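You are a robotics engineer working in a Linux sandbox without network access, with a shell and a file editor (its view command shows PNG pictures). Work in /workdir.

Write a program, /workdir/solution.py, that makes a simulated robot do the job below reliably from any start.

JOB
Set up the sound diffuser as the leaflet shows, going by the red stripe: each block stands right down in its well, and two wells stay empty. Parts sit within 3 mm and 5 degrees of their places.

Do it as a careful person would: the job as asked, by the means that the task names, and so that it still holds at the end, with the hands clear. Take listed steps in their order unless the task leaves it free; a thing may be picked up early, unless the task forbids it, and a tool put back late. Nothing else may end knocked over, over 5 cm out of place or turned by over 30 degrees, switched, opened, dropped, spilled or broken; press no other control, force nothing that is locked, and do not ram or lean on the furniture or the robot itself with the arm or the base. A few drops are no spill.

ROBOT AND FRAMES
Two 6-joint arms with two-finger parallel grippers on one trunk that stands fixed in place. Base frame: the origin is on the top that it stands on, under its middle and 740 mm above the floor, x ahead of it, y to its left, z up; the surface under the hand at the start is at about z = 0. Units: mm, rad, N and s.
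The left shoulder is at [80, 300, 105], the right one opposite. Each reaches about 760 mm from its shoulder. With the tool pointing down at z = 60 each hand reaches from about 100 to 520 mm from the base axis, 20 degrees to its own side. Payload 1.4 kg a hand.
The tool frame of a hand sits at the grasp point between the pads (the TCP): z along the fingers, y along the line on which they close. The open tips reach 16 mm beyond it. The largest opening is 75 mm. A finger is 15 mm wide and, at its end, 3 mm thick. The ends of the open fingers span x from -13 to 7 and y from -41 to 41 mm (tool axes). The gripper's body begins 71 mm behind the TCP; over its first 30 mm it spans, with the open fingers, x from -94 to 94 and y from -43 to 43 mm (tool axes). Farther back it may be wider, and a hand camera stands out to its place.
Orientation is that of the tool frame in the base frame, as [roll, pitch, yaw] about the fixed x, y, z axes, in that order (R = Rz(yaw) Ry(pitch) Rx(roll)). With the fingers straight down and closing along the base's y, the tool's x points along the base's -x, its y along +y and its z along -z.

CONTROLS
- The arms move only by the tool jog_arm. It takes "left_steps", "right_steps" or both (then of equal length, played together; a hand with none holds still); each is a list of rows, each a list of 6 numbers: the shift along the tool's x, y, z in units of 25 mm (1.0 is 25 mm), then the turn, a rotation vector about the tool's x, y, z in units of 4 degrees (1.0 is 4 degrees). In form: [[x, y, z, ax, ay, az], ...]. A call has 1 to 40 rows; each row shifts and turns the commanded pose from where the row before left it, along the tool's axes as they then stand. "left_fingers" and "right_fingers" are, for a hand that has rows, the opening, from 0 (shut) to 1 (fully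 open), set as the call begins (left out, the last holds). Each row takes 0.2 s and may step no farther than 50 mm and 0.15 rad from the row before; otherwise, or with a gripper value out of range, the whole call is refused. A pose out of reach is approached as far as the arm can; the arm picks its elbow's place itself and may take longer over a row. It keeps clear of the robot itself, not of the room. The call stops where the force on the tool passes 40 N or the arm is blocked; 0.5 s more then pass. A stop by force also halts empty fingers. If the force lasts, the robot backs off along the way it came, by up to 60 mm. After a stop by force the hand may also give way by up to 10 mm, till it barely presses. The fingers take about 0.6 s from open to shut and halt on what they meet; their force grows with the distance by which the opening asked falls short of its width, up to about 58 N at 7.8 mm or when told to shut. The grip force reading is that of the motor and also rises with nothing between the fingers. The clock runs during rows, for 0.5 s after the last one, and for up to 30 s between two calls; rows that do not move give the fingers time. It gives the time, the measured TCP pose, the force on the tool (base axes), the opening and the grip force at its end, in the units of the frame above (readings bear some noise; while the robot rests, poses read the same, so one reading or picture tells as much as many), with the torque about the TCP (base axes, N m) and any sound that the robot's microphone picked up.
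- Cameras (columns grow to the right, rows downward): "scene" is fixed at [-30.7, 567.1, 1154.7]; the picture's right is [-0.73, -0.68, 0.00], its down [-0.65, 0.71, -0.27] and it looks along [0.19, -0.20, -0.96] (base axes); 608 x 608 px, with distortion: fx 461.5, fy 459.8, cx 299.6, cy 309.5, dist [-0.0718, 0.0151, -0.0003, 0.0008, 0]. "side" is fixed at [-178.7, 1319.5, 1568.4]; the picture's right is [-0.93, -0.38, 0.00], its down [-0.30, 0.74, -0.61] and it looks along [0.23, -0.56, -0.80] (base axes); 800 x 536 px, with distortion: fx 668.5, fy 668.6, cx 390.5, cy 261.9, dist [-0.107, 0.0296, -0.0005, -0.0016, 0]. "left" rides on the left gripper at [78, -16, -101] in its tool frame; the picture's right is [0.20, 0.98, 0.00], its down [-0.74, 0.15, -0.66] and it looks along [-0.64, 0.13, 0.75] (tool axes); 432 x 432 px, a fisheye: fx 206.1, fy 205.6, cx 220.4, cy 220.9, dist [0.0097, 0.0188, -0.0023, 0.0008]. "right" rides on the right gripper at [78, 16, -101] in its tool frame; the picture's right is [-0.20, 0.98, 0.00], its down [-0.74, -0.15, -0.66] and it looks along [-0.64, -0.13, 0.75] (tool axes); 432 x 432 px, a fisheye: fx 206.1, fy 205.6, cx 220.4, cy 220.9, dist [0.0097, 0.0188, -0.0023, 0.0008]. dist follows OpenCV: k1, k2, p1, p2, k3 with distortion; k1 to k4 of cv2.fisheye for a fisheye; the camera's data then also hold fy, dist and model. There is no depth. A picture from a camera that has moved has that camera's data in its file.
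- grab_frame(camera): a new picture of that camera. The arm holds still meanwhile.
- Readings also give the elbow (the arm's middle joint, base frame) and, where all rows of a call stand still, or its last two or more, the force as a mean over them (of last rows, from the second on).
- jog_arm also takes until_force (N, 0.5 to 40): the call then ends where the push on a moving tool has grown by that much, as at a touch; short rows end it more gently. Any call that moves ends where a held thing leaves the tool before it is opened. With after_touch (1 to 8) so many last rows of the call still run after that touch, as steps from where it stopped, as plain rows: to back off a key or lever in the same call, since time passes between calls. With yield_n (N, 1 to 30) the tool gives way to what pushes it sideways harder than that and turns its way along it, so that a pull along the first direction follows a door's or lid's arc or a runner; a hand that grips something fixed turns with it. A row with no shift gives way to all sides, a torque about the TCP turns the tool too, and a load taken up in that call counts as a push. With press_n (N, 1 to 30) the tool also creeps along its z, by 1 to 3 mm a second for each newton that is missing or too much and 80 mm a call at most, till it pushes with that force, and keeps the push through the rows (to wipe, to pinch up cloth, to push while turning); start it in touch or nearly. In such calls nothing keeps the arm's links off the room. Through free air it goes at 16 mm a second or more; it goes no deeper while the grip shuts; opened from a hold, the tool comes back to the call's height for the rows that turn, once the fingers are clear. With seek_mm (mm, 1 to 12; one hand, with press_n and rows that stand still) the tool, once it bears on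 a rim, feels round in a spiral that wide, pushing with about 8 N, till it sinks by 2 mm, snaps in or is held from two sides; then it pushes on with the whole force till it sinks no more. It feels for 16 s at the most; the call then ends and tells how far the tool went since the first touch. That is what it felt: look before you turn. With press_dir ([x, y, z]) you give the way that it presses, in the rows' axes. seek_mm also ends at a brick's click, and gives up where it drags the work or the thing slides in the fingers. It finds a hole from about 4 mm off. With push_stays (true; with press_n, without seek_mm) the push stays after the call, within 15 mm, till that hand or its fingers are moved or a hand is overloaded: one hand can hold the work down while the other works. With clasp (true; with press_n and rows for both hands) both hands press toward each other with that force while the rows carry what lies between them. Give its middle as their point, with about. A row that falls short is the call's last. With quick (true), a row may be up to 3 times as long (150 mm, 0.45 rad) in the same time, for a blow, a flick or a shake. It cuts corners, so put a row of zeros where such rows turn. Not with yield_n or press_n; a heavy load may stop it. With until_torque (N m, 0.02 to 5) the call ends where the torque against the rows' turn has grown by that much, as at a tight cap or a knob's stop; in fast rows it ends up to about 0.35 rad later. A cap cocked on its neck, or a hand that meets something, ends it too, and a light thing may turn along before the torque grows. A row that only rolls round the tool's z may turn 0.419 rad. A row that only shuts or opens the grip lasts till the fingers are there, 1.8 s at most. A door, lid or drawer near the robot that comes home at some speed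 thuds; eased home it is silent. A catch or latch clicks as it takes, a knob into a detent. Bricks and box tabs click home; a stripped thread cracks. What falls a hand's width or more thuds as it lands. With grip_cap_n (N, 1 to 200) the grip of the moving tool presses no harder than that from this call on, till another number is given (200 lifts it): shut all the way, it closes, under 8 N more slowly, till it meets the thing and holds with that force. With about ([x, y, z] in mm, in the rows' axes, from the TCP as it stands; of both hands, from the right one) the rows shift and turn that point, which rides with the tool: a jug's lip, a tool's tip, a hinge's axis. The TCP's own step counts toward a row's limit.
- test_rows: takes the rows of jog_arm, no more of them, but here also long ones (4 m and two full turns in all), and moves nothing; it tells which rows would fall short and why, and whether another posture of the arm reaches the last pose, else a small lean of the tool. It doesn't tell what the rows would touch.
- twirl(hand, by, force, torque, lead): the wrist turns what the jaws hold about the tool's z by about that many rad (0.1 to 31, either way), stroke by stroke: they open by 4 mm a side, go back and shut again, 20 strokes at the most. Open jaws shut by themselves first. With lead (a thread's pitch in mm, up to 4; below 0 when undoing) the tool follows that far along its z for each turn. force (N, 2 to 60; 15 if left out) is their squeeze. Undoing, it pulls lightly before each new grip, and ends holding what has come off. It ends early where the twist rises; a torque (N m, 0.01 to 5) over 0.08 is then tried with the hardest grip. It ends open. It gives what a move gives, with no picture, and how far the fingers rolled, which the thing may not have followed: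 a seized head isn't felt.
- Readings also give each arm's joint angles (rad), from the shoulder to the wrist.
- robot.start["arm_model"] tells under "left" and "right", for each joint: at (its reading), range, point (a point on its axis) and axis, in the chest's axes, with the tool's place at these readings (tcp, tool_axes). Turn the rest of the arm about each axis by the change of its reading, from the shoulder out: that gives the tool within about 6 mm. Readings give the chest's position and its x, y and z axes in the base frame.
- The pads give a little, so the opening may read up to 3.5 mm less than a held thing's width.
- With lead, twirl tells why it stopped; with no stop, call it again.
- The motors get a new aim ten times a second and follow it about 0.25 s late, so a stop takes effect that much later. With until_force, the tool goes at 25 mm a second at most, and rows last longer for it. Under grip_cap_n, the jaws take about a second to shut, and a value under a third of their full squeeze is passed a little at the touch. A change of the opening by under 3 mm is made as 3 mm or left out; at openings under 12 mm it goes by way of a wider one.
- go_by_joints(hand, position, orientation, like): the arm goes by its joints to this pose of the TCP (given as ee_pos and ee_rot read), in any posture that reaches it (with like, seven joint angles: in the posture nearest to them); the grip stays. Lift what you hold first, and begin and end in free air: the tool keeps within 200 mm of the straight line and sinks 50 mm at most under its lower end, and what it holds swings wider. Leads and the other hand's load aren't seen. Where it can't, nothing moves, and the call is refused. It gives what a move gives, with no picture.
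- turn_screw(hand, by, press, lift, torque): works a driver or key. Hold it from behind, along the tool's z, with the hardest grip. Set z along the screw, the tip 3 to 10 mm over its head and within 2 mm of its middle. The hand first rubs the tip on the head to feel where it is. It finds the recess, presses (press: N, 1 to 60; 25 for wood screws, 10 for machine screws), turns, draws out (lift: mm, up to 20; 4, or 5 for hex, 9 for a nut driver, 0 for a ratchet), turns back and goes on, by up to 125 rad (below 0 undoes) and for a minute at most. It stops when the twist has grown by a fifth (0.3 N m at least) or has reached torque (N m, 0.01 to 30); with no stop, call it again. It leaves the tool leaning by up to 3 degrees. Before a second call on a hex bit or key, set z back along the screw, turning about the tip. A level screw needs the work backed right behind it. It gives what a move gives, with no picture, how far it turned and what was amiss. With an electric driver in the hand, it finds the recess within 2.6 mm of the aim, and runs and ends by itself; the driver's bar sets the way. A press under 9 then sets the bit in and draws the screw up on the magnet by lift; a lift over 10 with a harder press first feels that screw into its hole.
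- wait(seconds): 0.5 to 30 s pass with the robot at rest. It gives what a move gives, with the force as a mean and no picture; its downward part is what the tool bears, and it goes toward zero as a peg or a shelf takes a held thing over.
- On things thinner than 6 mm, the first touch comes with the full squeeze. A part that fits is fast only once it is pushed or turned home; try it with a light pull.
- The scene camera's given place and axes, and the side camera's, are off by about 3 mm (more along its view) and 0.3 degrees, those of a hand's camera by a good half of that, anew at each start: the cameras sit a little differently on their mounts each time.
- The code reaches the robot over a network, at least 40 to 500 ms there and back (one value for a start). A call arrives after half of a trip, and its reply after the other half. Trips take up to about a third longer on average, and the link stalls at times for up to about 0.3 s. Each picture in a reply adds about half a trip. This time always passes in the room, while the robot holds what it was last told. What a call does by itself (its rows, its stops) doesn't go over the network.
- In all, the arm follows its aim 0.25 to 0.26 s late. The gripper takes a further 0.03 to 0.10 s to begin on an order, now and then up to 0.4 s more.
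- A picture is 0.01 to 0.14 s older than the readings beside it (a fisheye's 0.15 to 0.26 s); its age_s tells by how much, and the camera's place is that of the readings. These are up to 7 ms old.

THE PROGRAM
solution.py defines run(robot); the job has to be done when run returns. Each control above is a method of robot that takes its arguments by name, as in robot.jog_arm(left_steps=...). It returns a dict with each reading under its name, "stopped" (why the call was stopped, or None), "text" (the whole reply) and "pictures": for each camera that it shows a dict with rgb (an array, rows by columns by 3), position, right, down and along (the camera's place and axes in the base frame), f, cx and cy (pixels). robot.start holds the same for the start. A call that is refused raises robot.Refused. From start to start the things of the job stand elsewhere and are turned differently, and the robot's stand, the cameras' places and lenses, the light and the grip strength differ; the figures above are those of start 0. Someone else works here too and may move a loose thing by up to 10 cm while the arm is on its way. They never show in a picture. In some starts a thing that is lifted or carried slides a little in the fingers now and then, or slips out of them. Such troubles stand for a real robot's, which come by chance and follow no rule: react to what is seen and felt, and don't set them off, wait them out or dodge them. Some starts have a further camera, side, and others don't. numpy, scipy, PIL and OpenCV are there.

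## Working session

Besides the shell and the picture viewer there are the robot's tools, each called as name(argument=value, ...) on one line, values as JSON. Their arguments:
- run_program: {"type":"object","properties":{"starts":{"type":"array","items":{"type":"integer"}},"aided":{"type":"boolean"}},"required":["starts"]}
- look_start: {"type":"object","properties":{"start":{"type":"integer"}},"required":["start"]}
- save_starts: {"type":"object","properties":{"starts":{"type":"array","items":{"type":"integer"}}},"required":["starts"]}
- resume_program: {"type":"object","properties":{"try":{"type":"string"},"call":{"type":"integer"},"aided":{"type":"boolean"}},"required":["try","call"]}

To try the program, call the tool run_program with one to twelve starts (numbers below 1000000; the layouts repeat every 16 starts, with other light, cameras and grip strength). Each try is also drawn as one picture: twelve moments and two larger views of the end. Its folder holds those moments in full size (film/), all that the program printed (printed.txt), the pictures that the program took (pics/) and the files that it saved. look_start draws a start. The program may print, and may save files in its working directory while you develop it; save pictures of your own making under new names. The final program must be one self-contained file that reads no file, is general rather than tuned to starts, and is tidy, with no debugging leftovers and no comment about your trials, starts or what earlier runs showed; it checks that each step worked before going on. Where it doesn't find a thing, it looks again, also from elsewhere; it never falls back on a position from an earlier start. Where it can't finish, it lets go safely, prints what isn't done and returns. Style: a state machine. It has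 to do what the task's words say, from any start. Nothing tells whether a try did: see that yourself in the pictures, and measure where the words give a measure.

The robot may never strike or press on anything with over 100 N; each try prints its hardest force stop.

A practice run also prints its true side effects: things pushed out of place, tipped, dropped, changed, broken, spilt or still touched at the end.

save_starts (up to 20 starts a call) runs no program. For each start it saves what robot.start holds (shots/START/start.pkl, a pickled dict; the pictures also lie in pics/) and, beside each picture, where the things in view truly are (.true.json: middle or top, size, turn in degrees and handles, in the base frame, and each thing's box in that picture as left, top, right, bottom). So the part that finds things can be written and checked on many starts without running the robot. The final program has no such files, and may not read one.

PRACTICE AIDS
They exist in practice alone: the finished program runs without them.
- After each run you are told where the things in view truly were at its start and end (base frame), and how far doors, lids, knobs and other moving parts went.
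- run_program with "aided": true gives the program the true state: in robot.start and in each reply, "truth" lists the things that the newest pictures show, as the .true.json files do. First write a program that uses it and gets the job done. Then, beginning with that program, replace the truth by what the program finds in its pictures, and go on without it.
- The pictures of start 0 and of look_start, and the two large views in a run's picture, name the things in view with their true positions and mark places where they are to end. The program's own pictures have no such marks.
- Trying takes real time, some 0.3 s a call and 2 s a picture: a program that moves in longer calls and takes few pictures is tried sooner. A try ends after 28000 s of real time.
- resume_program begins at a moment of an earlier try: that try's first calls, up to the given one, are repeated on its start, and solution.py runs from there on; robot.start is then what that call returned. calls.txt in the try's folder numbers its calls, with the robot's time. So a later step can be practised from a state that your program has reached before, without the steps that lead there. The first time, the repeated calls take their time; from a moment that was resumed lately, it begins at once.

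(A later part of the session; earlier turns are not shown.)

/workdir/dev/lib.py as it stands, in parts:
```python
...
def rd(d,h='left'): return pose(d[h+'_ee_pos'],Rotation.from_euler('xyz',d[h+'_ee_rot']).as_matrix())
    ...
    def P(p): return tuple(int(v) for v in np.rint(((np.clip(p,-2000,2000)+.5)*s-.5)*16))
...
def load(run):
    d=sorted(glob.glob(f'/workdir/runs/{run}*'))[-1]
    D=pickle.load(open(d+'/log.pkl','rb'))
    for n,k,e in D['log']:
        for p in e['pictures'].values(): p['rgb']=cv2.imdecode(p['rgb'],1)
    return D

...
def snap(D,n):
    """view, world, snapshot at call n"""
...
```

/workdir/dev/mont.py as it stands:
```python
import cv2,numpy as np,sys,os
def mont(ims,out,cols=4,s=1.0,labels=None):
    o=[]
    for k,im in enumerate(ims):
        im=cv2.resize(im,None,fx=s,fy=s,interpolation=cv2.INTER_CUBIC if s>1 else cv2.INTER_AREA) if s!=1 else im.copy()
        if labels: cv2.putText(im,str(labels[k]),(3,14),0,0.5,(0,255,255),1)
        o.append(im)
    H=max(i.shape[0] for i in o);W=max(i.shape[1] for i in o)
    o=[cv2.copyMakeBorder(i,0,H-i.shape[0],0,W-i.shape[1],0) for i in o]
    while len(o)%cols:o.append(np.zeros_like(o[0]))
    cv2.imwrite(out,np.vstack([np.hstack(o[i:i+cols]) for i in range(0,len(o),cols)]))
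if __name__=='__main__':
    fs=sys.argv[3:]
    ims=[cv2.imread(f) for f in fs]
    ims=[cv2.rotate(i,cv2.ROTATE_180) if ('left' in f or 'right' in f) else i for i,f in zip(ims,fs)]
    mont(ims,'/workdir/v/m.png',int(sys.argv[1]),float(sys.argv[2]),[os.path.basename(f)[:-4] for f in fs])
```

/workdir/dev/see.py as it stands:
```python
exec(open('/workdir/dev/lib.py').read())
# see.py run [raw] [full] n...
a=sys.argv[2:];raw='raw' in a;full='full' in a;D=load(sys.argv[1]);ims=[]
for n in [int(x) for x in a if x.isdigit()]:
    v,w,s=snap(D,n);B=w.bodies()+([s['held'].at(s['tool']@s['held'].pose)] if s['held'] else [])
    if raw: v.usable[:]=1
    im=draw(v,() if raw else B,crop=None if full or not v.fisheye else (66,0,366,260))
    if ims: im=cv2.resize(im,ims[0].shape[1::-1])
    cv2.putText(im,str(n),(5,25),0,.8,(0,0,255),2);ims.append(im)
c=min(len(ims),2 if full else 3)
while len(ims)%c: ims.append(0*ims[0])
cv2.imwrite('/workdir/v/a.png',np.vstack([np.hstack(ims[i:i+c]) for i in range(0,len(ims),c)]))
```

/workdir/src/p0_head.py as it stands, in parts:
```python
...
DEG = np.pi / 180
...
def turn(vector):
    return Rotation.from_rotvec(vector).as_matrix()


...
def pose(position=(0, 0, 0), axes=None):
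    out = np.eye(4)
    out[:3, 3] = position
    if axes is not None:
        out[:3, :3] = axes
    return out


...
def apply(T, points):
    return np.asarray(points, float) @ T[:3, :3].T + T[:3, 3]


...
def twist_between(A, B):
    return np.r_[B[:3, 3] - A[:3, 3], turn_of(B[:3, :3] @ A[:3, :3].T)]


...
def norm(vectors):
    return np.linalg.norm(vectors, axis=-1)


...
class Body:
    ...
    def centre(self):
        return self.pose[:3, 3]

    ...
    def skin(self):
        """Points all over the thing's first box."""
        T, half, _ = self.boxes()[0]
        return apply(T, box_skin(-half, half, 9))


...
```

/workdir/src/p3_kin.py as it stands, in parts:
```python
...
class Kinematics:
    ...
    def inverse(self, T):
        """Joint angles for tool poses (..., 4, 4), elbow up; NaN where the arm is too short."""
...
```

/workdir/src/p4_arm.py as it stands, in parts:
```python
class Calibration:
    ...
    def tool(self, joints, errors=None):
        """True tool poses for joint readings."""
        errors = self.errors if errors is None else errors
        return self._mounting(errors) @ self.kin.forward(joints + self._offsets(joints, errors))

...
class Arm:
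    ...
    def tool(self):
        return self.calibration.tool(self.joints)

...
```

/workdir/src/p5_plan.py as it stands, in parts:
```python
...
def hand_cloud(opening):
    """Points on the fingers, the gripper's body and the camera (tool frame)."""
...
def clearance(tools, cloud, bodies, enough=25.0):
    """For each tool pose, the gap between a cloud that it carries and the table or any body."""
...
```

View /workdir/v/a.png

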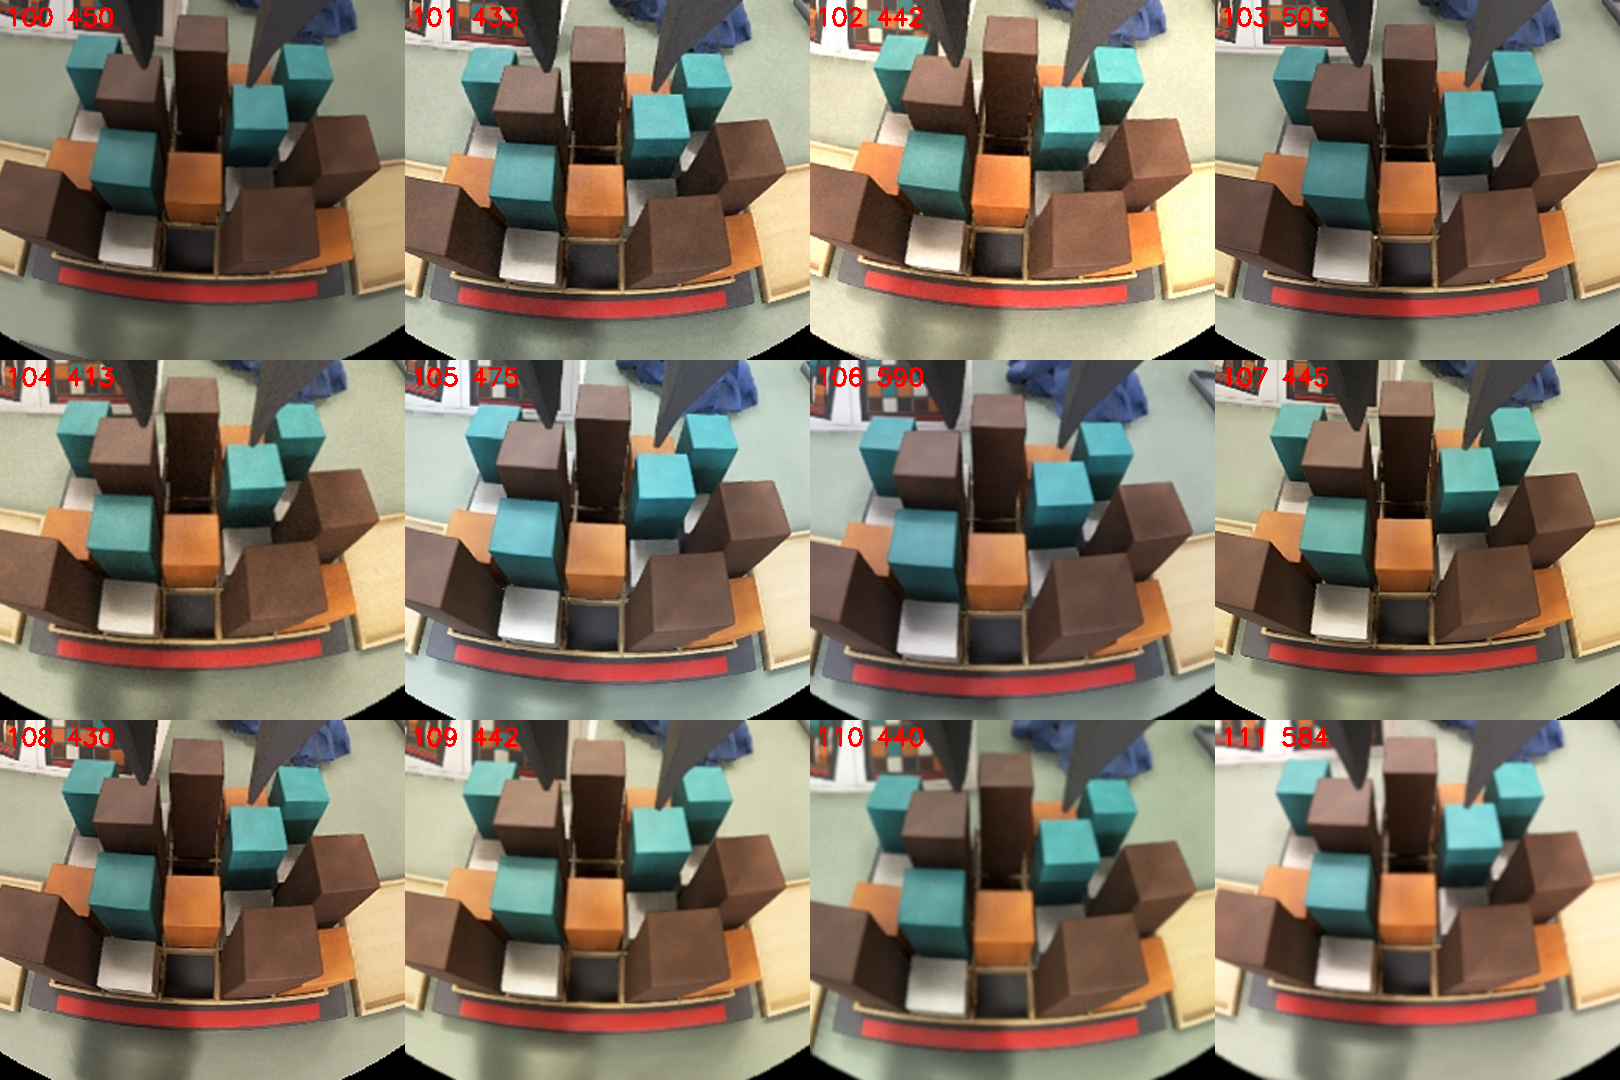

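```bash
cd /workdir && grep -n "" runs/023_start106/log.txt | awk -F: '$1>175' | sed -n '1,135p' | cut -c1-210 | sed -E 's/ +/ /g'
```

```text
176: fingers 48.0 49.1 0.1 [-1.46, 0.5, -0.96]
177: move 133 t 468.9 [178. 427.6 114.2] err [ 1.5 -0.1 0.4 -0. -0.1 -0.2] F [-0.1, -0.6, 0.5] w 49.1 
178: confirm 134 13 
179:APPROACH 134 -> take o(177,429,39|-3,0|1.8) (1, 0) grasp [ 0. 0. 32.] lean 20 head 87 gap [12.]
180: move 135 t 473.2 [177. 429.5 109.2] err [ 0.3 0.5 0.7 0.2 -0.1 -0.2] F [-0.6, 0.6, 0.6] w 49.1 
181: move 136 t 477.2 [176.8 429.9 72.9] err [ 0.2 0.8 1.4 0.2 -0.3 -0.1] F [-0.4, -0.2, 0.9] w 49.1 
182: fingers 0 35.0 52.9 [0.72, 0.66, 1.02]
183:TAKE 137 -> carry 
184: move 138 t 487.0 [235.1 337.2 152. ] err [-0.4 0.4 -0.3 -0. 0.1 0. ] F [0.7, 0.5, -0.4] w 35.0 
185:CARRY 138 -> gauge 
186: load 139 [12.2 0. 31.1] -20.2 -> [12.5 -0.1 30.2] -20.0 d 1.2 trust 0.92 49/0.92 51/0.98 51/0.98
187: aim 139 True [-1.2 -0.8 58.1] 473/0.82/0.83 [256. 255.2] -0.0
188:GAUGE 139 -> align 
189: move 140 t 489.6 [236.7 337.4 128.5] err [ 0.5 -0.2 -0.3 0.1 0. -0.1] F [0.2, -0.5, 0.6] w 35.0 
190: move 141 t 493.3 [237.7 338.2 111.5] err [0.7 0.2 0.2 0.1 0. 0.2] F [0.4, 0.2, -0.2] w 35.0 
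191: aim 142 True [ 0.7 0.6 17.8] 416/0.72/0.76 [255.7 255.1] -0.1
192:ALIGN 142 -> insert 
193: move 143 t 498.5 [237.6 337.2 92.6] err [ 0.7 -0.5 0.3 0. -0.3 -0. ] F [-0.2, 1.3, 0.7] w 35.0 
194:INSERT 143 -> release 
195: fingers 46.0 46.1 0.0 [0.1, 0.41, 0.92]
196: move 145 t 504.1 [236.5 337.8 121.2] err [-0.5 0. -2.4 -0.1 0.3 0. ] F [-0.6, -0.4, -0.6] w 46.1 
197: seats 146 1 6
198:RELEASE 146 -> choose 
199:CHOOSE 146 -> approach o(178,698,40|1,0|1.8) (0, 4) grasp [-0. 0. 26.] lean 0 head -179 gap [10.4]
200: fingers 48.0 49.1 0.0 [-1.02, -0.11, -1.17]
201: move 149 t 521.0 [179. 697. 109.7] err [ 0.9 -0.6 1.6 0.2 -0. -0. ] F [-0.7, -1.3, -0.5] w 49.1 
202: confirm 150 12 ~b(247,595,66|-2,0|1.9)4 
203:APPROACH 150 -> take o(176,698,41|1,0|1.7) (0, 4) grasp [-0. 0. 26.] lean 0 head -179 gap [13.7]
204: move 151 t 525.5 [176. 697.8 104. ] err [ 0.3 -0. 0.4 0.1 0.1 -0.1] F [0.0, 0.8, 0.9] w 49.1 
205: move 152 t 529.6 [175.4 696.9 65.7] err [-0.3 -1. -0.9 -0. -0. 0. ] F [-0.9, -0.9, -0.8] w 49.1 
206: fingers 0 35.2 53.1 [-0.37, -1.46, 0.08]
207:TAKE 153 -> carry 
208: move 155 t 545.5 [195.6 172.3 144.3] err [ 0.8 -0.6 0.2 0.1 0.2 0. ] F [0.6, -0.4, 0.0] w 35.2 
209:CARRY 155 -> gauge 
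210: load 156 [ 0.4 -0. 25.2] 0.0 -> [ 0.1 -0.3 23.6] 0.2 d 1.7 trust 1.00 41/1.00 41/1.00 41/1.00
211: aim 156 True [-0.3 0.3 58.2] 323/0.85/0.85 [257.1 254.4] -0.0
212:GAUGE 156 -> align 
213: move 157 t 548.2 [195.4 172.3 121.4] err [ 0. -0.3 0.9 -0.1 -0. -0.2] F [-0.7, 0.5, -0.4] w 35.2 
214: move 158 t 551.9 [195.7 172.5 103.5] err [ 0.4 -0.2 0.9 -0.1 -0.1 -0.1] F [0.3, 0.0, 0.5] w 35.0 
215: aim 159 True [ 0.7 -0.2 19.5] 318/0.78/0.79 [256.9 254.5] -0.1
216:ALIGN 159 -> insert 
217: move 160 t 557.3 [195.2 173.1 83.5] err [ 0. 0.6 1.1 0.1 -0.1 -0.1] F [0.5, 0.0, 1.5] w 35.0 
218:INSERT 160 -> release 
219: fingers 46.0 46.1 0.0 [1.08, 0.48, 0.87]
220: move 162 t 562.5 [194.6 173.4 113.6] err [-0.7 0.8 -0.1 -0. 0.3 -0.1] F [0.9, 0.0, 0.0] w 46.1 
221: seats 163 1 7
222:RELEASE 163 -> choose 
223:CHOOSE 163 -> approach o(175,630,40|4,0|1.8) (1, 2) grasp [-0. 0. 26.] lean 4 head -176 gap [19.7]
224: fingers 48.0 49.1 0.0 [-0.7, 0.52, -0.6]
225: move 166 t 579.3 [174.5 628.1 107.5] err [-0.9 -1.2 -0.4 -0.2 -0. 0.1] F [-1.2, -0.9, 0.3] w 49.1 
226: confirm 167 10 -o(175,630,40|4,0|1.8) ~b(247,527,65|-3,0|1.9)4 
227:APPROACH 167 -> missed 
228:MISSED 167 -> search 
229: move 168 t 588.5 [ 59.6 650.6 199.4] err [-0.2 0.6 -0.6 0.1 -0.1 -0. ] F [-0.5, 1.0, 1.2] w 49.1 
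230: move 172 t 601.0 [235.2 -3.2 198.7] err [ 0.3 -0.1 -1.2 0.3 0.1 -0.1] F [-0.6, 1.8, -1.2] w 49.1 
231: move 176 t 615.2 [ 76. 684.7 194.3] err [-2.1 -0. -0.7 -0.2 -0.1 0.2] F [-0.3, -0.5, -1.1] w 49.1 
232: move 178 t 620.4 [174.2 630.3 192.7] err [-1.1 0.8 -2.2 -0.2 -0.1 -0. ] F [-0.2, -1.3, -0.9] w 49.1 
233: move 180 t 625.6 [286.7 610.6 195. ] err [ 0.8 -1.3 -0. -0.1 0.1 0.1] F [-1.8, -2.3, -1.4] w 49.1 
234: confirm 181 10 
235: examine 181 11 +o(203,534,24|-28,89|1.6) 
236:SEARCH 181 -> choose 
237:CHOOSE 181 -> approach o(177,15,40|-4,0|1.7) (3, 3) grasp [-7. 0. 32.] lean 20 head -4 gap [8.]
238: fingers 48.0 49.1 0.1 [-1.23, -1.02, -1.34]
239: move 184 t 643.5 [170.3 15.6 115.5] err [ 0.2 0.1 1.8 -0.1 -0.2 0.1] F [0.1, -0.6, -0.3] w 49.1 
240: confirm 185 11 
241:APPROACH 185 -> take o(178,15,40|-4,0|1.8) (3, 3) grasp [-7. 0. 32.] lean 20 head -4 gap [8.9]
242: move 186 t 647.9 [170.8 16.5 108.7] err [-0.5 0.5 -0. 0. -0.1 -0. ] F [0.0, 2.9, -1.3] w 49.1 
243: move 187 t 652.0 [172.3 15.4 72.4] err [ 1. -0.5 0.5 -0.2 -0.2 -0.1] F [0.8, -0.3, 1.4] w 49.1 
244: fingers 0 35.0 52.4 [0.56, -1.47, 1.04]
245:TAKE 188 -> carry 
246: move 189 t 661.0 [312.6 213.4 149.7] err [-0.1 0.1 -1.7 0.2 0.4 0.2] F [1.0, -1.1, 0.2] w 35.0 
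247:CARRY 189 -> gauge 
248: load 190 [ 5.7 0. 32.6] -20.3 -> [ 6.1 -0. 32.1] -19.8 d 1.0 trust 0.98 47/0.98 47/0.96 47/0.96
249: aim 190 True [ 0.5 -1.4 57. ] 372/0.83/0.85 [255.8 256.2] -0.1
250:GAUGE 190 -> align 
251: move 191 t 663.5 [311.9 214.1 127.1] err [-0.5 -0.4 -0.2 0.1 0.3 -0.1] F [1.7, -0.6, 0.9] w 35.0 
252: move 192 t 667.1 [313.3 213.9 110.9] err [ 1. -1.1 0.4 0.1 -0.1 -0.2] F [1.3, 0.0, 0.3] w 35.0 
253: aim 193 True [ 1.5 -0.5 18.3] 330/0.73/0.77 [255.2 256.1] -0.4
254: move 194 t 671.2 [311. 215.6 110.2] err [-0.5 1.1 -0.3 0.2 0.2 0.2] F [0.6, -0.7, 0.3] w 35.0 
255: aim 195 True [-1.5 0.5 17.5] 336/0.75/0.78 [255.6 256.6] -0.3
256:ALIGN 195 -> insert 
257: move 196 t 676.4 [312.1 215.2 91.9] err [ 0.2 -0.1 0.9 -0. -0.1 -0.2] F [-0.1, 0.1, 0.9] w 35.0 
258:INSERT 196 -> release 
259: fingers 46.0 46.1 0.1 [0.31, 0.12, 0.13]
260: move 198 t 682.2 [311.3 215.3 121.9] err [-0.6 -0. -0.5 0.1 0. -0.1] F [-1.6, -1.0, -0.8] w 46.1 
261: seats 199 1 8
262:RELEASE 199 -> choose 
263:CHOOSE 199 -> rearrange 
264:REARRANGE 199 -> approach b(248,529,66|-3,0|1.7) None grasp [ 0. 0. 45.] lean 16 head 87 gap [18.3]
265: fingers 48.0 49.1 0.1 [-1.1, -0.3, -0.98]
266: move 201 t 696.5 [247.6 528.8 153.6] err [-0. -0.2 0.2 -0.3 -0.1 -0.3] F [-1.1, -0.1, -0.2] w 49.1 
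267: confirm 202 10 
268:APPROACH 202 -> take b(247,530,64|-2,0|1.7) None grasp [ 0. 0. 45.] lean 16 head 88 gap [17.3]
269: move 203 t 701.0 [248.5 530. 146.1] err [ 1.2 0.3 -0.5 0. -0.2 -0. ] F [-0.4, 0.0, -1.5] w 49.1 
270: move 204 t 705.2 [246.3 529.1 108.6] err [-1. -0.7 -0.8 -0.2 0.2 -0.1] F [-1.6, -0.7, -1.3] w 49.1 
271: fingers 0 35.4 52.9 [0.05, 0.39, -0.41]
272:TAKE 205 -> carry 
273:CARRY 205 -> park 
274: move 206 t 717.1 [ 6.7 552.6 128.5] err [ 0.6 -0.9 -0.5 -0.6 -0.1 0. ] F [-0.7, 0.5, -0.9] w 35.4 
275:PARK 206 -> gauge b(6,554,60|12,0|0.0) lean 16
276: load 207 [11.3 -0. 42.7] -15.9 -> [11. -0.4 41.9] -15.5 d 1.3 trust 1.00 57/1.00 58/1.00 58/1.00
277:GAUGE 207 -> set_down 
278: move 208 t 722.4 [ 5.8 553.2 106. ] err [ 0.2 -0.5 4.6 0. -0.2 0.1] F [-0.5, 0.2, 4.8] w 35.4 
279: fingers 46.0 46.4 0.0 [-0.16, 1.17, 2.62]
280: move 210 t 727.7 [ 5.8 553.6 133.4] err [ 0.1 -0.1 0. 0. -0.1 0.2] F [0.2, -0.9, -0.4] w 46.4 
281: confirm 211 10 
282:SET_DOWN 211 -> choose 
283:CHOOSE 211 -> rearrange 
284:REARRANGE 211 -> approach o(202,534,23|10,90|1.6) None grasp [-19. 0. 5.] lean 35 head 102 gap [2.5]
285: fingers 48.0 46.4 0.0 [0.1, -0.28, -0.52]
286: move 213 t 740.3 [203.4 530.5 86. ] err [ 0.2 1.1 2.2 0.4 -0. -0.2] F [-0.2, -0.9, 0.1] w 46.4 
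287: confirm 214 10 
288:APPROACH 214 -> missed 
289:MISSED 214 -> search 
290: move 215 t 746.8 [ 59.6 650.8 199.1] err [-0.2 0.8 -0.9 0.1 -0.1 -0. ] F [-0.8, -1.3, -1.2] w 46.4 
291: move 219 t 759.5 [235.7 -3.6 198.1] err [ 0.8 -0.5 -1.8 0.3 0.1 -0.2] F [-0.4, 0.9, -1.7] w 46.4 
292: move 223 t 772.6 [117.5 607.7 195.1] err [-1.1 -0.9 0.1 -0. 0.2 0.2] F [-0.6, 1.4, 0.1] w 46.4 
293: move 225 t 777.9 [202.3 534.7 194.8] err [ 0.1 0.3 -0.2 -0.1 -0.1 0.1] F [1.7, 1.2, 1.8] w 46.4 
294: move 227 t 783.2 [306.7 493.2 195.1] err [-0. -1. 0.1 0. 0.1 -0.1] F [-0.9, 0.2, -1.2] w 46.4 
295: confirm 228 10 
296: examine 228 10 
297:SEARCH 228 -> choose 
298:CHOOSE 228 -> rearrange 
299:REARRANGE 228 -> approach o(204,534,24|-31,90|1.7) None grasp [-19. 0. 5.] lean 35 head 102 gap [2.6]
300: fingers 48.0 46.4 0.1 [-0.8, -0.64, -1.05]
301: move 230 t 795.6 [204.4 529.1 84.2] err [-0.5 -0.2 -0.4 -0.2 0. 0.1] F [0.1, -0.1, 0.4] w 46.4 
302: confirm 231 10 
303:APPROACH 231 -> take o(204,534,24|-31,90|1.7) None grasp [-19. 0. 5.] lean 35 head 102 gap [2.6]
304: move 232 t 799.8 [205.2 529.7 80.3] err [ 0.4 0.4 0.6 0. -0.2 0. ] F [-0.2, 0.1, 1.3] w 46.4 
305: move 233 t 803.9 [204.9 529.9 44.4] err [ 0.2 0.6 1.7 0.3 -0.1 0.1] F [1.4, 0.8, 0.7] w 46.4 
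306: fingers 0 35.0 52.2 [0.94, 0.95, 0.99]
307:TAKE 234 -> carry 
308:CARRY 234 -> park 
309: move 236 t 821.4 [56.2 93.6 60.6] err [-0.1 1.4 -3. 0.6 0. 0.3] F [-0.2, -0.8, -0.7] w 35.0 
310:PARK 236 -> gauge o(60,90,18|-1,90|0.0) lean 35
```

```bash
cd /workdir && grep -n "" runs/023_start106/log.txt | awk -F: '$1>310' | sed -n '1,36p' | cut -c1-330 | sed -E 's/ +/ /g'; grep '!!' runs/023_start106/log.txt | sed -E 's/[0-9.]+/N/g' | sort | uniq -c | sort -rn | head; python3 dev/see.py 023_start106 raw 150 167 179
```

```text
311: load 237 [ 8.5 0. 19.5] 54.7 -> [ 7.9 0. 19.7] 55.7 d 1.2 trust 0.98 51/0.98 52/0.98 52/0.98
312:GAUGE 237 -> set_down 
313: move 238 t 826.5 [56.1 91.3 40.7] err [ 0.3 -1. 3.9 -0.4 -0.3 0. ] F [-1.6, -0.1, 2.6] w 35.0 
314: fingers 46.0 46.1 0.1 [-1.52, -0.46, 1.54]
315: move 240 t 832.0 [55.3 92.9 68.5] err [-0.5 0.5 -0.2 0.2 -0.1 -0.4] F [-0.4, -0.3, -1.0] w 46.1 
316: confirm 241 10 
317:SET_DOWN 241 -> choose 
318:CHOOSE 241 -> rearrange 
319:REARRANGE 241 -> approach o(59,88,19|-24,90|1.8) None grasp [ 7. -0. 17.] lean 40 head 150 gap [10.]
320: fingers 48.0 49.1 0.0 [0.28, 0.28, -1.12]
321: !! 243 jog_arm {'left hand out of reach, approached as far as the arm can': "row 18 (row 18: the arm would meet the robot's body; short by 1.0 mm and 0.07 rad)"}
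322: move 243 t 843.0 [ 59.7 124.6 105.2] err [ 18.8 39.5 37.1 -68. 34.9 99.4] F [1.1, -1.9, 0.5] w 49.1 FAILED
323:APPROACH 243 -> missed 
324:MISSED 243 -> search 
325: move 244 t 849.2 [232.8 -3.6 197.9] err [-1.7 -0.3 -1.7 1.3 -0.7 -0.7] F [-1.2, 1.6, -1.8] w 49.1 
326: move 248 t 861.8 [ 64.9 650.7 204.8] err [ 4.9 0.7 4.5 0.4 -0.6 -0.6] F [-0.4, -1.7, -1.7] w 49.1 
327: move 252 t 877.5 [166.9 68. 192.1] err [-2. 0.1 -2.6 0.9 -0.5 -0.6] F [0.1, 1.6, -1.1] w 49.1 
328: move 254 t 882.8 [ 59.1 88.9 192.4] err [ 0.1 0.6 -2.2 0.9 -0.6 -0.5] F [-0.2, 1.8, -3.0] w 49.1 
329: move 256 t 888.0 [-45.5 73. 193.2] err [ 5.3 4.5 -1.3 1.1 -1.6 0.6] F [-0.1, 0.8, 1.3] w 49.0 
330: confirm 257 10 
331: examine 257 10 
332:SEARCH 257 -> choose 
333:CHOOSE 257 -> rearrange 
334:REARRANGE 257 -> approach o(60,88,16|-23,90|1.7) None grasp [13. 0. 17.] lean 50 head -30 gap [13.5]
335: fingers 48.0 49.0 0.1 [1.35, 0.7, 1.29]
336: !! 259 jog_arm {'stopped': 'stopped in row 8 (left hand): the arm was blocked; the commanded pose is now the measured one', 'stops so far': 1, 'stopped in row 8 (left hand)': 'the arm was blocked; the commanded pose is now the measured one'}
337: move 259 t 897.8 [ -5.8 58.2 143.1] err [-52.2 -33.7 68.6 9.6 23.7 -8.9] F [-2.3, 0.6, -2.9] w 49.1 FAILED
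338:APPROACH 259 -> missed 
339:MISSED 259 -> search 
340: !! 260 jog_arm {'stops so far': 1}
341: move 260 t 903.5 [238.1 -8. 208. ] err [ 3.1 -5.1 7.3 -2.4 0.2 0.4] F [0.4, -0.1, 0.3] w 49.1 
342: !! 263 jog_arm {'stops so far': 1}
343: !! 264 jog_arm {'stops so far': 1}
344: move 264 t 916.1 [ 57. 646.2 183.8] err [ -2.9 -3.8 -15.4 -2.1 0.3 0.5] F [-0.2, 0.6, 0.7] w 49.1 
345: !! 267 jog_arm {'stops so far': 1}
346: !! 268 jog_arm {'stops so far': 1}
    188    !! N jog_arm {'stops so far': N}
      1    !! N jog_arm {'stopped': 'stopped in row N (left hand): the arm was blocked; the commanded pose is now the measured one', 'stops so far': N, 'stopped in row N (left hand)': 'the arm was blocked; the commanded pose is now the measured one'}
      1    !! N jog_arm {'stopped': "stopped in row N (left hand): the arm was blocked (hand on the robot's body); the commanded pose is now the measured one", 'left hand out of reach, approached as far as the arm can': "row N (row N: the arm would meet the robot's body; short by N mm and N rad)", 'stops so far': 
      1    !! N jog_arm {'left hand out of reach, approached as far as the arm can': 'row N (row N: joint N at its end (N is at the shoulder); short by N mm and N rad)', 'stops so far': N}
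      1    !! N jog_arm {'left hand out of reach, approached as far as the arm can': "row N (row N: the arm would meet the robot's body; short by N mm and N rad)"}
```

View /workdir/v/a.png

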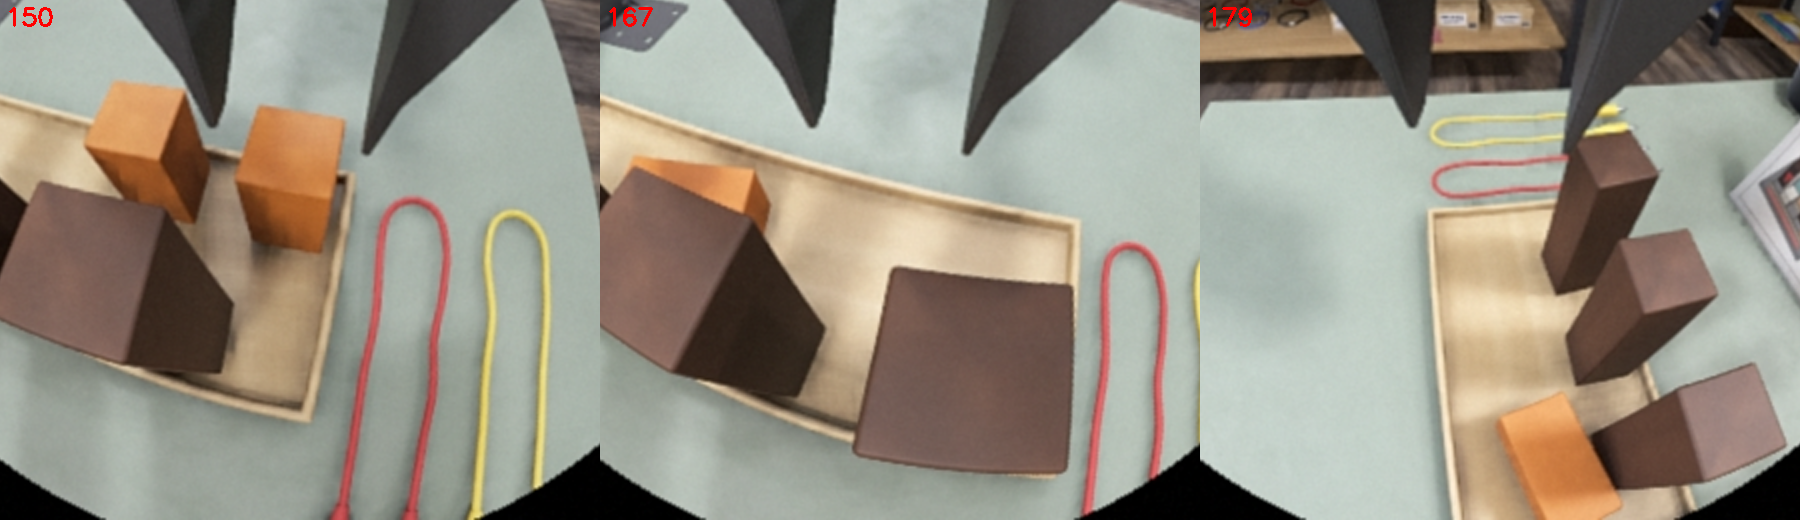

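```bash
cd /workdir && grep -n "FAILED\|out of reach\|'stopped'" runs/023_start106/log.txt | cut -c1-260 | sed -E 's/ +/ /g'; cat > dev/t42.py <<'E'
exec(open('/workdir/dev/lib.py').read())
D=load('023_start106')
v,w,s=snap(D,156);cal=s['cal'];kin=cal.kin
def aims(n):
    """commanded poses of call n, from the reading before"""
    k=n-2
    while 'left_ee_pos' not in D['log'][k][2]: k-=1
    T=rd(D['log'][k][2]);out=[]
    for r in D['log'][n-1][1]['left_steps']:
        T=T@pose(np.array(r[:3])*25,turn(np.array(r[3:])*4*DEG));out.append(T)
    return np.array(out)
v0,w0,s0=snap(D,150);nb=[b for b in w0.loose if b.kind=='orange' and abs(b.centre[1]-630)<10]
A=aims(154);T=cal.tool(kin.inverse(A))
for t in T[:22]: print(t[:3,3],'load',clearance(t[None],s['held'].skin(),nb,99),'hand',clearance(t[None],hand_cloud(35),nb,99))
print('end of 154', twist_between(A[-1],rd(D['log'][153][2]))[:3])
for n in (165,166):
    A=aims(n);T=cal.tool(kin.inverse(A));print(n,clearance(T,hand_cloud(49),nb,99).round(),twist_between(A[-1],rd(D['log'][n-1][2]))[:3])
for n,(f,k,e) in enumerate(D['log'],1):
    if e.get('stopped') or any('out of reach' in x for x in e):
        t=rd(e);P=apply(t,hand_cloud(49));d=norm(P[:,:2]-(-35,0));print(n,t[:3,3],kin.inverse(t),d.min(),P[d.argmin()],hand_cloud(49)[d.argmin()])
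E
python3 dev/t42.py
```

```text
321: !! 243 jog_arm {'left hand out of reach, approached as far as the arm can': "row 18 (row 18: the arm would meet the robot's body; short by 1.0 mm and 0.07 rad)"}
322: move 243 t 843.0 [ 59.7 124.6 105.2] err [ 18.8 39.5 37.1 -68. 34.9 99.4] F [1.1, -1.9, 0.5] w 49.1 FAILED
336: !! 259 jog_arm {'stopped': 'stopped in row 8 (left hand): the arm was blocked; the commanded pose is now the measured one', 'stops so far': 1, 'stopped in row 8 (left hand)': 'the arm was blocked; the commanded pose is now the measured one'}
337: move 259 t 897.8 [ -5.8 58.2 143.1] err [-52.2 -33.7 68.6 9.6 23.7 -8.9] F [-2.3, 0.6, -2.9] w 49.1 FAILED
390: !! 295 jog_arm {'stopped': "stopped in row 12 (left hand): the arm was blocked (hand on the robot's body); the commanded pose is now the measured one", 'left hand out of reach, approached as far as the arm can': "row 11 (row 11: the arm would meet the r
391: move 295 t 1025.1 [ -4.2 68.9 179. ] err [-45.9 -11.8 102.8 -53.9 49.5 121.7] F [1.4, -1.1, 0.2] w 49.0 FAILED
459: !! 332 jog_arm {'left hand out of reach, approached as far as the arm can': 'row 5 (row 5: joint 4 at its end (1 is at the shoulder); short by 4.0 mm and 0.017 rad)', 'stops so far': 2}
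460: move 332 t 1162.1 [232.6 279.5 147.6] err [-2.6 0.4 -2.4 0.3 0.6 -0.1] F [-1.6, -0.1, -1.8] w 35.0 FAILED
[176.17 698.82  83.05] load [22.44] hand [23.29]
[177.19 697.91 107.33] load [29.47] hand [31.07]
[175.13 694.41 141.79] load [29.49] hand [55.07]
[170.71 686.88 168.13] load [40.97] hand [76.47]
[169.57 682.9  193.74] load [61.86] hand [99.]
[171.64 685.79 213.1 ] load [81.58] hand [99.]
[174.09 677.29 202.49] load [67.95] hand [99.]
[177.63 674.77 202.94] load [67.49] hand [99.]
[183.16 670.64 203.63] load [66.93] hand [99.]
[190.39 664.9  204.48] load [66.54] hand [99.]
[199.05 657.51 205.46] load [66.68] hand [99.]
[209.12 648.32 206.61] load [67.77] hand [99.]
[220.33 637.26 207.89] load [70.15] hand [99.]
[232.33 624.28 209.27] load [74.21] hand [99.]
[244.77 609.37 210.72] load [80.07] hand [99.]
[257.26 592.54 212.19] load [89.46] hand [99.]
[269.4  573.86 213.64] load [99.] hand [99.]
[280.8  553.48 215.03] load [99.] hand [99.]
[291.09 531.57 216.32] load [99.] hand [99.]
[299.95 508.38 217.48] load [99.] hand [99.]
[307.08 484.21 218.48] load [99.] hand [99.]
[312.29 459.39 219.28] load [99.] hand [99.]
end of 154 [3.9  1.11 1.15]
165 [99. 99. 99. 99. 99. 99. 99. 99. 99. 99. 99. 99. 99. 99. 99. 99. 99. 99. 99. 99. 99. 99. 99. 99. 99. 99. 99. 99. 99. 99. 99. 99. 97. 86. 80. 76. 73. 70. 68. 67.] [-0.07 -5.19 -1.  ]
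166 [66. 66. 66. 47. 20.  9. 14. 16. 14. 16. 14. 16. 14. 15. 15. 15. 15.] [-1.37  3.92  0.72]
243 [ 94.7 144.9 109.2] [ 1.9  -0.4   2.28  1.22  2.17  0.3 ] 79.95011354554717 [ -1.59  72.63 189.15] [ -94.  -43. -101.]
259 [ 27.8  82.9 140.5] [ 1.84 -0.32  2.02  1.22  1.96  1.03] 54.1795325748053 [  3.97  37.64 222.13] [-48.  -48.5 -68. ]
295 [ 30.6  93.1 178.7] [ 1.82 -0.24  1.81  1.38  1.81  0.41] 24.710169821611395 [-13.37  11.94 261.89] [-92.  -48.5 -68. ]
332 [240.  286.1 145.9] [ 0.2  -0.26  1.95  1.52  1.44 -1.46] 306.02910771742415 [190.96 206.39 221.92] [-92.  -48.5 -61. ]
```

```bash
cd /workdir && awk '/^APPROACH.*take.*\(3, 3\)/{f=1} f{print} /^RELEASE 258/{exit}' runs/023_start111/log.txt | cut -c1-190 | sed -E 's/ +/ /g; s/ w [0-9.]+ $//' | grep -v "^CARRY\|^GAUGE.*align"
```

```text
APPROACH 155 -> take o(171,434,40|-3,0|1.5) (3, 3) grasp [ 0. 0. 20.] lean 24 head -3 gap [11.1]
 move 156 t 533.5 [170.5 434.3 97.8] err [ 0. -0.4 0.6 0. 0. 0.1] F [0.4, -0.7, 0.5]
 move 157 t 537.5 [171.3 434.4 61.2] err [ 0.8 -0.2 1. 0. -0.1 -0.3] F [-0.6, 0.0, -0.2]
 fingers 0 35.1 57.0 [0.12, 0.17, 1.06]
TAKE 158 -> carry 
 move 159 t 546.3 [319.4 220.9 139.5] err [-0.9 0.3 -0.6 -0. 0.3 0. ] F [-0.6, 0.0, -1.4]
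 load 160 [ 9.4 -0. 18.8] -24.1 -> [13.6 -0.3 15.3] -13.3 d 12.9 trust 0.74 28/0.56 28/0.56 37/0.74
 aim 160 True [-0.7 -0.8 58.2] 324/0.74/0.77 [257.3 262.6] 0.1
 move 161 t 550.8 [317.9 245.6 146.8] err [-1.6 -0.3 -2.8 0.2 0.7 -0.2] F [-1.3, -0.8, -0.9]
 load 162 [ 9.4 -0. 18.8] -24.1 -> [13.5 -0.3 15.9] -13.6 d 12.3 trust 0.68 25/0.50 25/0.50 34/0.68
 aim 162 True [-2.9 24.9 65.4] 305/0.69/0.77 [257.1 262. ] 0.0
GAUGE 162 -> carry 
 move 163 t 555.2 [329.3 221.2 137.8] err [1. 0.1 0.2 0. 0. 0.1] F [0.2, -0.2, -1.0]
 load 164 [13.5 -0.3 15.9] -13.6 -> [13.9 -0.4 15.9] -13.7 d 0.5 trust 0.56 28/0.56 29/0.58 24/0.52
 aim 164 True [ 0.5 0. 58.8] 376/0.78/0.81 [257.7 262.1] -0.0
 move 165 t 557.7 [328.9 220.5 115.9] err [-0.3 -0.6 1.3 -0.1 0.2 -0.4] F [2.6, 0.4, 0.0]
 move 166 t 561.4 [330.2 221.3 108.7] err [ 1. 0.3 11.7 -0.2 -1.4 -0.2] F [-0.4, -0.2, 7.4]
ALIGN 166 -> carry 
 move 167 t 565.2 [331.8 221.6 138.8] err [ 0.6 0.4 1. 0. -0.1 0.1] F [1.1, -0.4, 0.4]
 load 168 [13.9 -0.4 15.9] -13.7 -> [14.4 -0.3 15.8] -14.0 d 0.7 trust 0.52 26/0.52 30/0.57 25/0.49
 aim 168 True [ 0.9 1. 59.4] 376/0.80/0.83 [257.6 261.5] -0.2
 move 169 t 567.8 [332.1 220.7 115.3] err [ 0.6 0. 0.2 -0.2 0. -0.2] F [1.5, 0.2, 1.1]
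 move 170 t 571.4 [330.5 220.7 108.5] err [-0.9 0.5 11.3 -0.1 -1.1 -0.4] F [-2.0, 0.8, 5.0]
ALIGN 170 -> carry 
 move 171 t 575.2 [327.5 220.5 137.7] err [ 0.2 0.1 -0.1 -0.2 0.1 -0. ] F [-0.8, -1.0, -1.1]
 load 172 [14.4 -0.3 15.8] -14.0 -> [14.6 -0.3 15.8] -14.4 d 0.6 trust 0.58 29/0.58 30/0.58 22/0.49
 aim 172 True [-0.1 -0.9 58.8] 360/0.75/0.80 [258.1 262.3] 0.0
 move 173 t 577.9 [330.6 221.7 121.1] err [ 2.8 0.7 6.5 -0.1 -1.2 -0.2] F [1.3, 0.1, 2.8]
 move 174 t 581.5 [346.4 220.9 108.5] err [18.5 -0.2 11.9 -0.3 -5.2 0.2] F [2.4, -0.1, 3.3]
ALIGN 174 -> carry 
 move 175 t 585.2 [329.9 223.9 138. ] err [-0.2 0.5 -0. -0.1 0. -0. ] F [0.3, 0.4, -0.2]
 load 176 [14.6 -0.3 15.8] -14.4 -> [15.5 -0.4 16.4] -13.6 d 1.6 trust 0.45 23/0.45 21/0.41 17/0.31
 aim 176 True [ 0.5 1.2 58.9] 331/0.71/0.76 [257.7 261.9] -0.0
 move 177 t 587.7 [331.7 223.7 118.2] err [ 0.9 0.4 3.3 -0.4 -0.6 -0.3] F [-0.8, 0.8, -0.1]
 move 178 t 591.3 [343.3 221.6 105.7] err [12.8 -1.3 8.5 -0.5 -3.9 0.1] F [-0.7, 0.4, 0.7]
ALIGN 178 -> carry 
 move 179 t 595.2 [329.3 219.7 139.1] err [-1.3 0.6 0.5 0.1 0. -0.2] F [-1.0, 0.4, -1.9]
 load 180 [15.5 -0.4 16.4] -13.6 -> [14.5 -0.3 -8.6] 9.1 d 34.9 trust 0.48 20/0.39 22/0.43 25/0.48
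 aim 180 True [-1.4 0.7 59.5] 320/0.67/0.73 [257.8 261.8] 0.0
 move 181 t 599.8 [328.9 245.3 147.7] err [-0.4 0.5 -1.4 0.1 0.3 0.1] F [0.0, 0.6, -0.3]
 load 182 [15.5 -0.4 16.4] -13.6 -> [16.2 -0.4 16.8] -13.1 d 1.1 trust 0.37 19/0.37 22/0.42 13/0.23
 aim 182 True [-2. 26.3 67.8] 328/0.70/0.75 [257.7 261.8] -0.0
GAUGE 182 -> carry 
 move 183 t 604.0 [334.1 220.1 139.8] err [ 0.7 -0.8 0.8 -0.1 -0.1 -0.2] F [-0.3, -0.9, -0.1]
 load 184 [16.2 -0.4 16.8] -13.1 -> [16.1 -0.2 16.5] -13.0 d 0.5 trust 0.39 20/0.39 21/0.40 13/0.29
 aim 184 True [ 0.8 -1.2 59.6] 331/0.71/0.77 [257.8 262.1] 0.1
 move 185 t 606.5 [334.6 220.1 116.6] err [ 0.6 -0.5 0.8 -0.2 -0.3 -0.1] F [1.2, -0.5, 0.1]
 move 186 t 610.1 [331.6 221.8 99.8] err [-2. 0.7 1.8 -0. 0.1 -0.1] F [-1.0, -0.2, 0.0]
 aim 187 True [-2. 0.4 19.8] 304/0.64/0.73 [257.9 262. ] 0.0
 move 188 t 614.1 [331.4 221.1 98.6] err [-2.6 0.3 0.6 -0. 0.3 -0. ] F [-0.5, -0.2, 1.2]
 aim 189 True [-2.6 0.6 18.6] 316/0.66/0.73 [257.9 261.8] -0.1
 move 190 t 617.9 [331.4 220.3 98.2] err [-2.4 0. -0. 0.2 0.4 -0.2] F [-2.2, 1.9, -0.9]
 aim 191 True [-2.8 0.2 18.2] 318/0.66/0.74 [257.9 261.8] -0.1
 move 192 t 621.9 [331.8 221. 98.3] err [-2. 0.7 -0. 0.1 0.5 -0.1] F [0.1, 1.2, 1.2]
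 aim 193 True [-2.5 0.3 18.2] 318/0.65/0.73 [258.1 262.1] 0.0
 move 194 t 625.8 [332.3 221. 98.4] err [-1.8 0.2 0.2 0.1 0.5 -0.1] F [-1.2, 0.0, 1.1]
 aim 195 True [-2.1 0.2 18.5] 318/0.66/0.74 [258.1 262. ] -0.0
ALIGN 195 -> insert 
 move 196 t 630.9 [332. 220.8 82.7] err [-2.1 0.2 4.1 -0. 0.5 0. ] F [-1.2, -0.5, 2.7]
INSERT 196 -> release 
 fingers 46.0 45.6 0.1 [-0.81, 0.22, 1.56]
 move 198 t 636.1 [336.4 219.9 108.7] err [ 2.4 -0.7 -1.4 -0.1 -0. 0. ] F [-1.0, 0.9, -0.8]
 seats 199 1 5
RELEASE 199 -> search 
 move 200 t 643.5 [237.6 -3.7 200.8] err [ 2.3 -0.4 0.7 0. -0.5 0. ] F [0.0, 0.2, 1.3]
 move 204 t 656.8 [ 61.1 649.6 195.2] err [ 0.6 -0.1 -4.8 -0.5 -0.4 0. ] F [-1.0, 1.7, 1.3]
 move 208 t 669.3 [373.1 319.3 196.1] err [ 0.1 -0.7 1. 0.2 -0.2 0.1] F [0.3, 0.5, -0.3]
 move 210 t 674.4 [323.6 220.4 194.7] err [ 1.6 -0.1 -0.3 0.1 -0.1 0.2] F [-1.2, 0.5, -1.3]
 move 212 t 679.5 [310.1 109.1 195.2] err [ 0.9 -0.3 0.2 0. -0.2 0. ] F [-1.0, 0.1, -2.0]
 seats 213 3 5
 confirm 213 12 
 examine 213 13 +o(295,221,56|3,61|1.5) 
SEARCH 213 -> choose 
CHOOSE 213 -> approach o(295,221,56|3,61|1.5) (3, 3) grasp [ 0. 0. -26.] lean 13 head 0 gap [11.5]
 fingers 48.0 48.8 0.1 [-1.28, 0.54, -1.23]
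 move 215 t 692.9 [318. 219.2 110.8] err [ 0.5 -0.1 0.2 -0. -0.1 -0. ] F [-0.9, -0.1, -1.3]
 confirm 216 13 
APPROACH 216 -> take o(295,220,56|6,60|1.8) (3, 3) grasp [ 0. 0. -26.] lean 13 head 1 gap [11.8]
 move 217 t 697.0 [318.9 218.2 105.8] err [ 1.3 -0.5 0.4 -0.1 -0.3 -0.1] F [0.8, -0.3, 0.5]
 move 218 t 701.0 [317.6 220.3 69.3] err [ 0. -0. 0.9 0.1 -0.2 0.1] F [-0.8, 1.5, -0.9]
 fingers 0 35.5 57.2 [-1.26, 0.47, -0.16]
TAKE 219 -> carry 
 move 220 t 709.4 [317.2 220.3 143.6] err [-0.9 0.7 -1.8 0.1 0.4 0. ] F [-0.2, -0.6, -0.5]
 load 221 [19.1 0. 18.2] -48.2 -> [21.2 -0.5 16.8] -49.0 d 3.1 trust 0.95 58/0.95 51/0.98 51/0.98
 aim 221 True [-1.3 -2.5 57.3] 224/0.68/0.77 [256.8 263.9] 0.1
 move 222 t 713.9 [316. 245.6 152.2] err [-1.2 0.2 -1.5 0.2 0.3 0.3] F [0.5, 0.2, -1.3]
 load 223 [19.1 0. 18.2] -48.2 -> [21.2 -0.3 17. ] -49.1 d 3.0 trust 0.98 60/0.98 61/1.00 61/1.00
 aim 223 True [-2.4 24. 66.3] 212/0.68/0.77 [256.9 263.2] -0.1
GAUGE 223 -> carry 
 move 224 t 718.0 [318.7 222.2 145.4] err [-0.9 -0.1 -0.7 0.1 0.3 -0.1] F [-0.1, 0.1, -0.6]
 load 225 [21.2 -0.3 17. ] -49.1 -> [21.4 -0.5 16.7] -49.2 d 0.4 trust 0.98 60/0.98 60/0.98 60/0.98
 aim 225 True [-1. -0.2 58.5] 220/0.70/0.78 [256.8 263.3] -0.1
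 move 226 t 720.6 [318.5 222.2 122.6] err [-0.4 0.2 0.3 0. 0.2 -0.2] F [0.6, 0.9, -1.8]
 move 227 t 724.2 [319.9 221.7 105.8] err [ 0.3 -0.4 0.8 -0.1 0.1 -0. ] F [0.7, 0.1, 0.7]
 aim 228 True [ 0.6 -0.5 18.5] 189/0.64/0.71 [256. 263.2] -0.2
ALIGN 228 -> insert 
 move 229 t 729.3 [321.1 222. 98.4] err [ 1.7 0.1 12.8 -0.1 -1.7 0.1] F [-6.5, 0.4, 7.5]
INSERT 229 -> carry 
 move 230 t 733.4 [320. 222.5 145. ] err [-0.9 0.3 -1.1 0.1 0.1 -0.2] F [0.2, 0.0, -1.0]
 load 231 [21.4 -0.5 16.7] -49.2 -> [21.6 -0.6 15.4] -50.2 d 2.0 trust 0.98 53/0.98 53/0.98 53/0.98
 aim 231 True [-1.8 0.3 58. ] 220/0.73/0.79 [256.7 263.4] -0.2
 move 232 t 737.3 [322.2 222.3 144.6] err [ 0.1 -0.1 -0.4 -0. 0.2 -0.1] F [-0.4, 1.0, -0.7]
 aim 233 True [-0.5 -0.6 58.4] 201/0.71/0.77 [256.8 263.8] -0.1
 move 234 t 739.8 [322.4 223.9 123. ] err [ 0.4 1.3 1.1 0.1 -0.1 0.3] F [-0.6, -1.8, -0.9]
 move 235 t 743.5 [321.6 223.1 103.5] err [-0.6 0.2 -1.2 0.2 0.1 0. ] F [-0.8, 1.0, -0.8]
 aim 236 True [-0.5 1.6 16.8] 127/0.52/0.68 [256.3 263. ] -0.2
 move 237 t 747.3 [321.5 222.2 102.9] err [-0.7 0.3 -1.8 0. 0.4 -0.2] F [-1.3, 1.3, -1.8]
 aim 238 True [-1.2 -0.3 16.3] 158/0.60/0.71 [256.6 263.7] -0.2
ALIGN 238 -> insert 
 move 239 t 752.2 [325.4 221.6 99.7] err [ 2.7 -1. 14.9 -0.3 -1.9 -0.2] F [-6.8, 1.9, 7.2]
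INSERT 239 -> carry 
 move 240 t 756.2 [318.4 223.5 145.3] err [ 0.2 0.6 -0.1 0. 0.1 -0.1] F [0.7, -1.0, -0.1]
 load 241 [21.6 -0.6 15.4] -50.2 -> [22.2 -0.6 13. ] -51.7 d 3.5 trust 0.96 51/0.96 52/0.98 52/0.98
 aim 241 True [-0.3 0.3 58.9] 210/0.72/0.78 [256.9 264. ] -0.0
 move 242 t 760.7 [318.3 249.2 155.2] err [-0. 0.7 -0.1 0.1 -0. 0.3] F [-0.5, 0.6, -1.4]
 load 243 [21.6 -0.6 15.4] -50.2 -> [22.2 -0.6 13.2] -51.8 d 3.5 trust 0.92 49/0.92 50/0.94 49/0.94
 aim 243 True [-0.1 27.6 69.1] 205/0.70/0.78 [256.6 262.5] -0.2
GAUGE 243 -> carry 
 move 244 t 764.9 [324.1 221.8 145.4] err [ 0.5 -0. 0.9 -0. -0. 0.1] F [0.3, -1.0, 0.2]
 load 245 [22.2 -0.6 13.2] -51.8 -> [22.3 -0.7 13.1] -52.2 d 0.5 trust 0.96 51/0.96 51/0.98 50/0.98
 aim 245 True [ 0.6 -1.6 60.1] 185/0.67/0.76 [256.6 263.8] -0.1
 move 246 t 767.2 [323.7 222.9 125.2] err [ 0.4 0.6 0.8 0. -0. 0. ] F [0.6, 0.8, -0.7]
 move 247 t 770.8 [323.2 222.5 103.2] err [-0.1 -0.7 -0.2 0.1 0.1 -0.2] F [0.0, -0.4, -0.4]
 aim 248 True [-0.1 -0. 17.1] 139/0.68/0.76 [256.7 263.7] -0.3
ALIGN 248 -> insert 
 move 249 t 775.6 [326.8 222.2 99.4] err [ 3. -0.5 15.3 -0.3 -2. -0.1] F [-6.7, 0.3, 8.5]
INSERT 249 -> carry 
 move 250 t 779.7 [319.3 223.1 144.3] err [-0.3 0.1 -0.3 0.2 0.1 -0.2] F [-0.3, 0.6, -0.1]
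 load 251 [22.3 -0.7 13.1] -52.2 -> [22.6 -0.5 11.2] -53.2 d 2.6 trust 0.91 48/0.91 51/0.96 51/0.96
 aim 251 True [-0.5 0.8 58.7] 187/0.67/0.76 [256.8 263.3] -0.2
 move 252 t 782.2 [320. 222.5 121.8] err [ 0.4 -0.1 1.4 -0.1 -0.2 -0.2] F [-1.1, 0.8, -1.2]
 move 253 t 785.8 [321.4 222.9 102.5] err [ 0.7 0.7 -0.1 0. -0.1 0. ] F [-1.1, -0.2, -1.5]
 aim 254 True [ 0.8 -0.4 17.4] 121/0.65/0.76 [256.5 264.1] -0.1
ALIGN 254 -> insert 
 move 255 t 790.7 [323.9 222.3 86.9] err [ 3. -1. 3.4 -0.2 -0.9 0.3] F [2.1, -0.9, -0.1]
INSERT 255 -> release 
 fingers 46.0 46.0 0.1 [0.99, -0.81, -0.07]
 move 257 t 795.9 [321.7 223.3 115.9] err [ 0.9 -0.1 0.9 -0.1 -0.4 0.2] F [-0.6, 1.5, -1.8]
 seats 258 1 6
RELEASE 258 -> choose 
```

```bash
cd /workdir && python3 dev/see.py 023_start111 160 164 184
```

```text
(no output)
```

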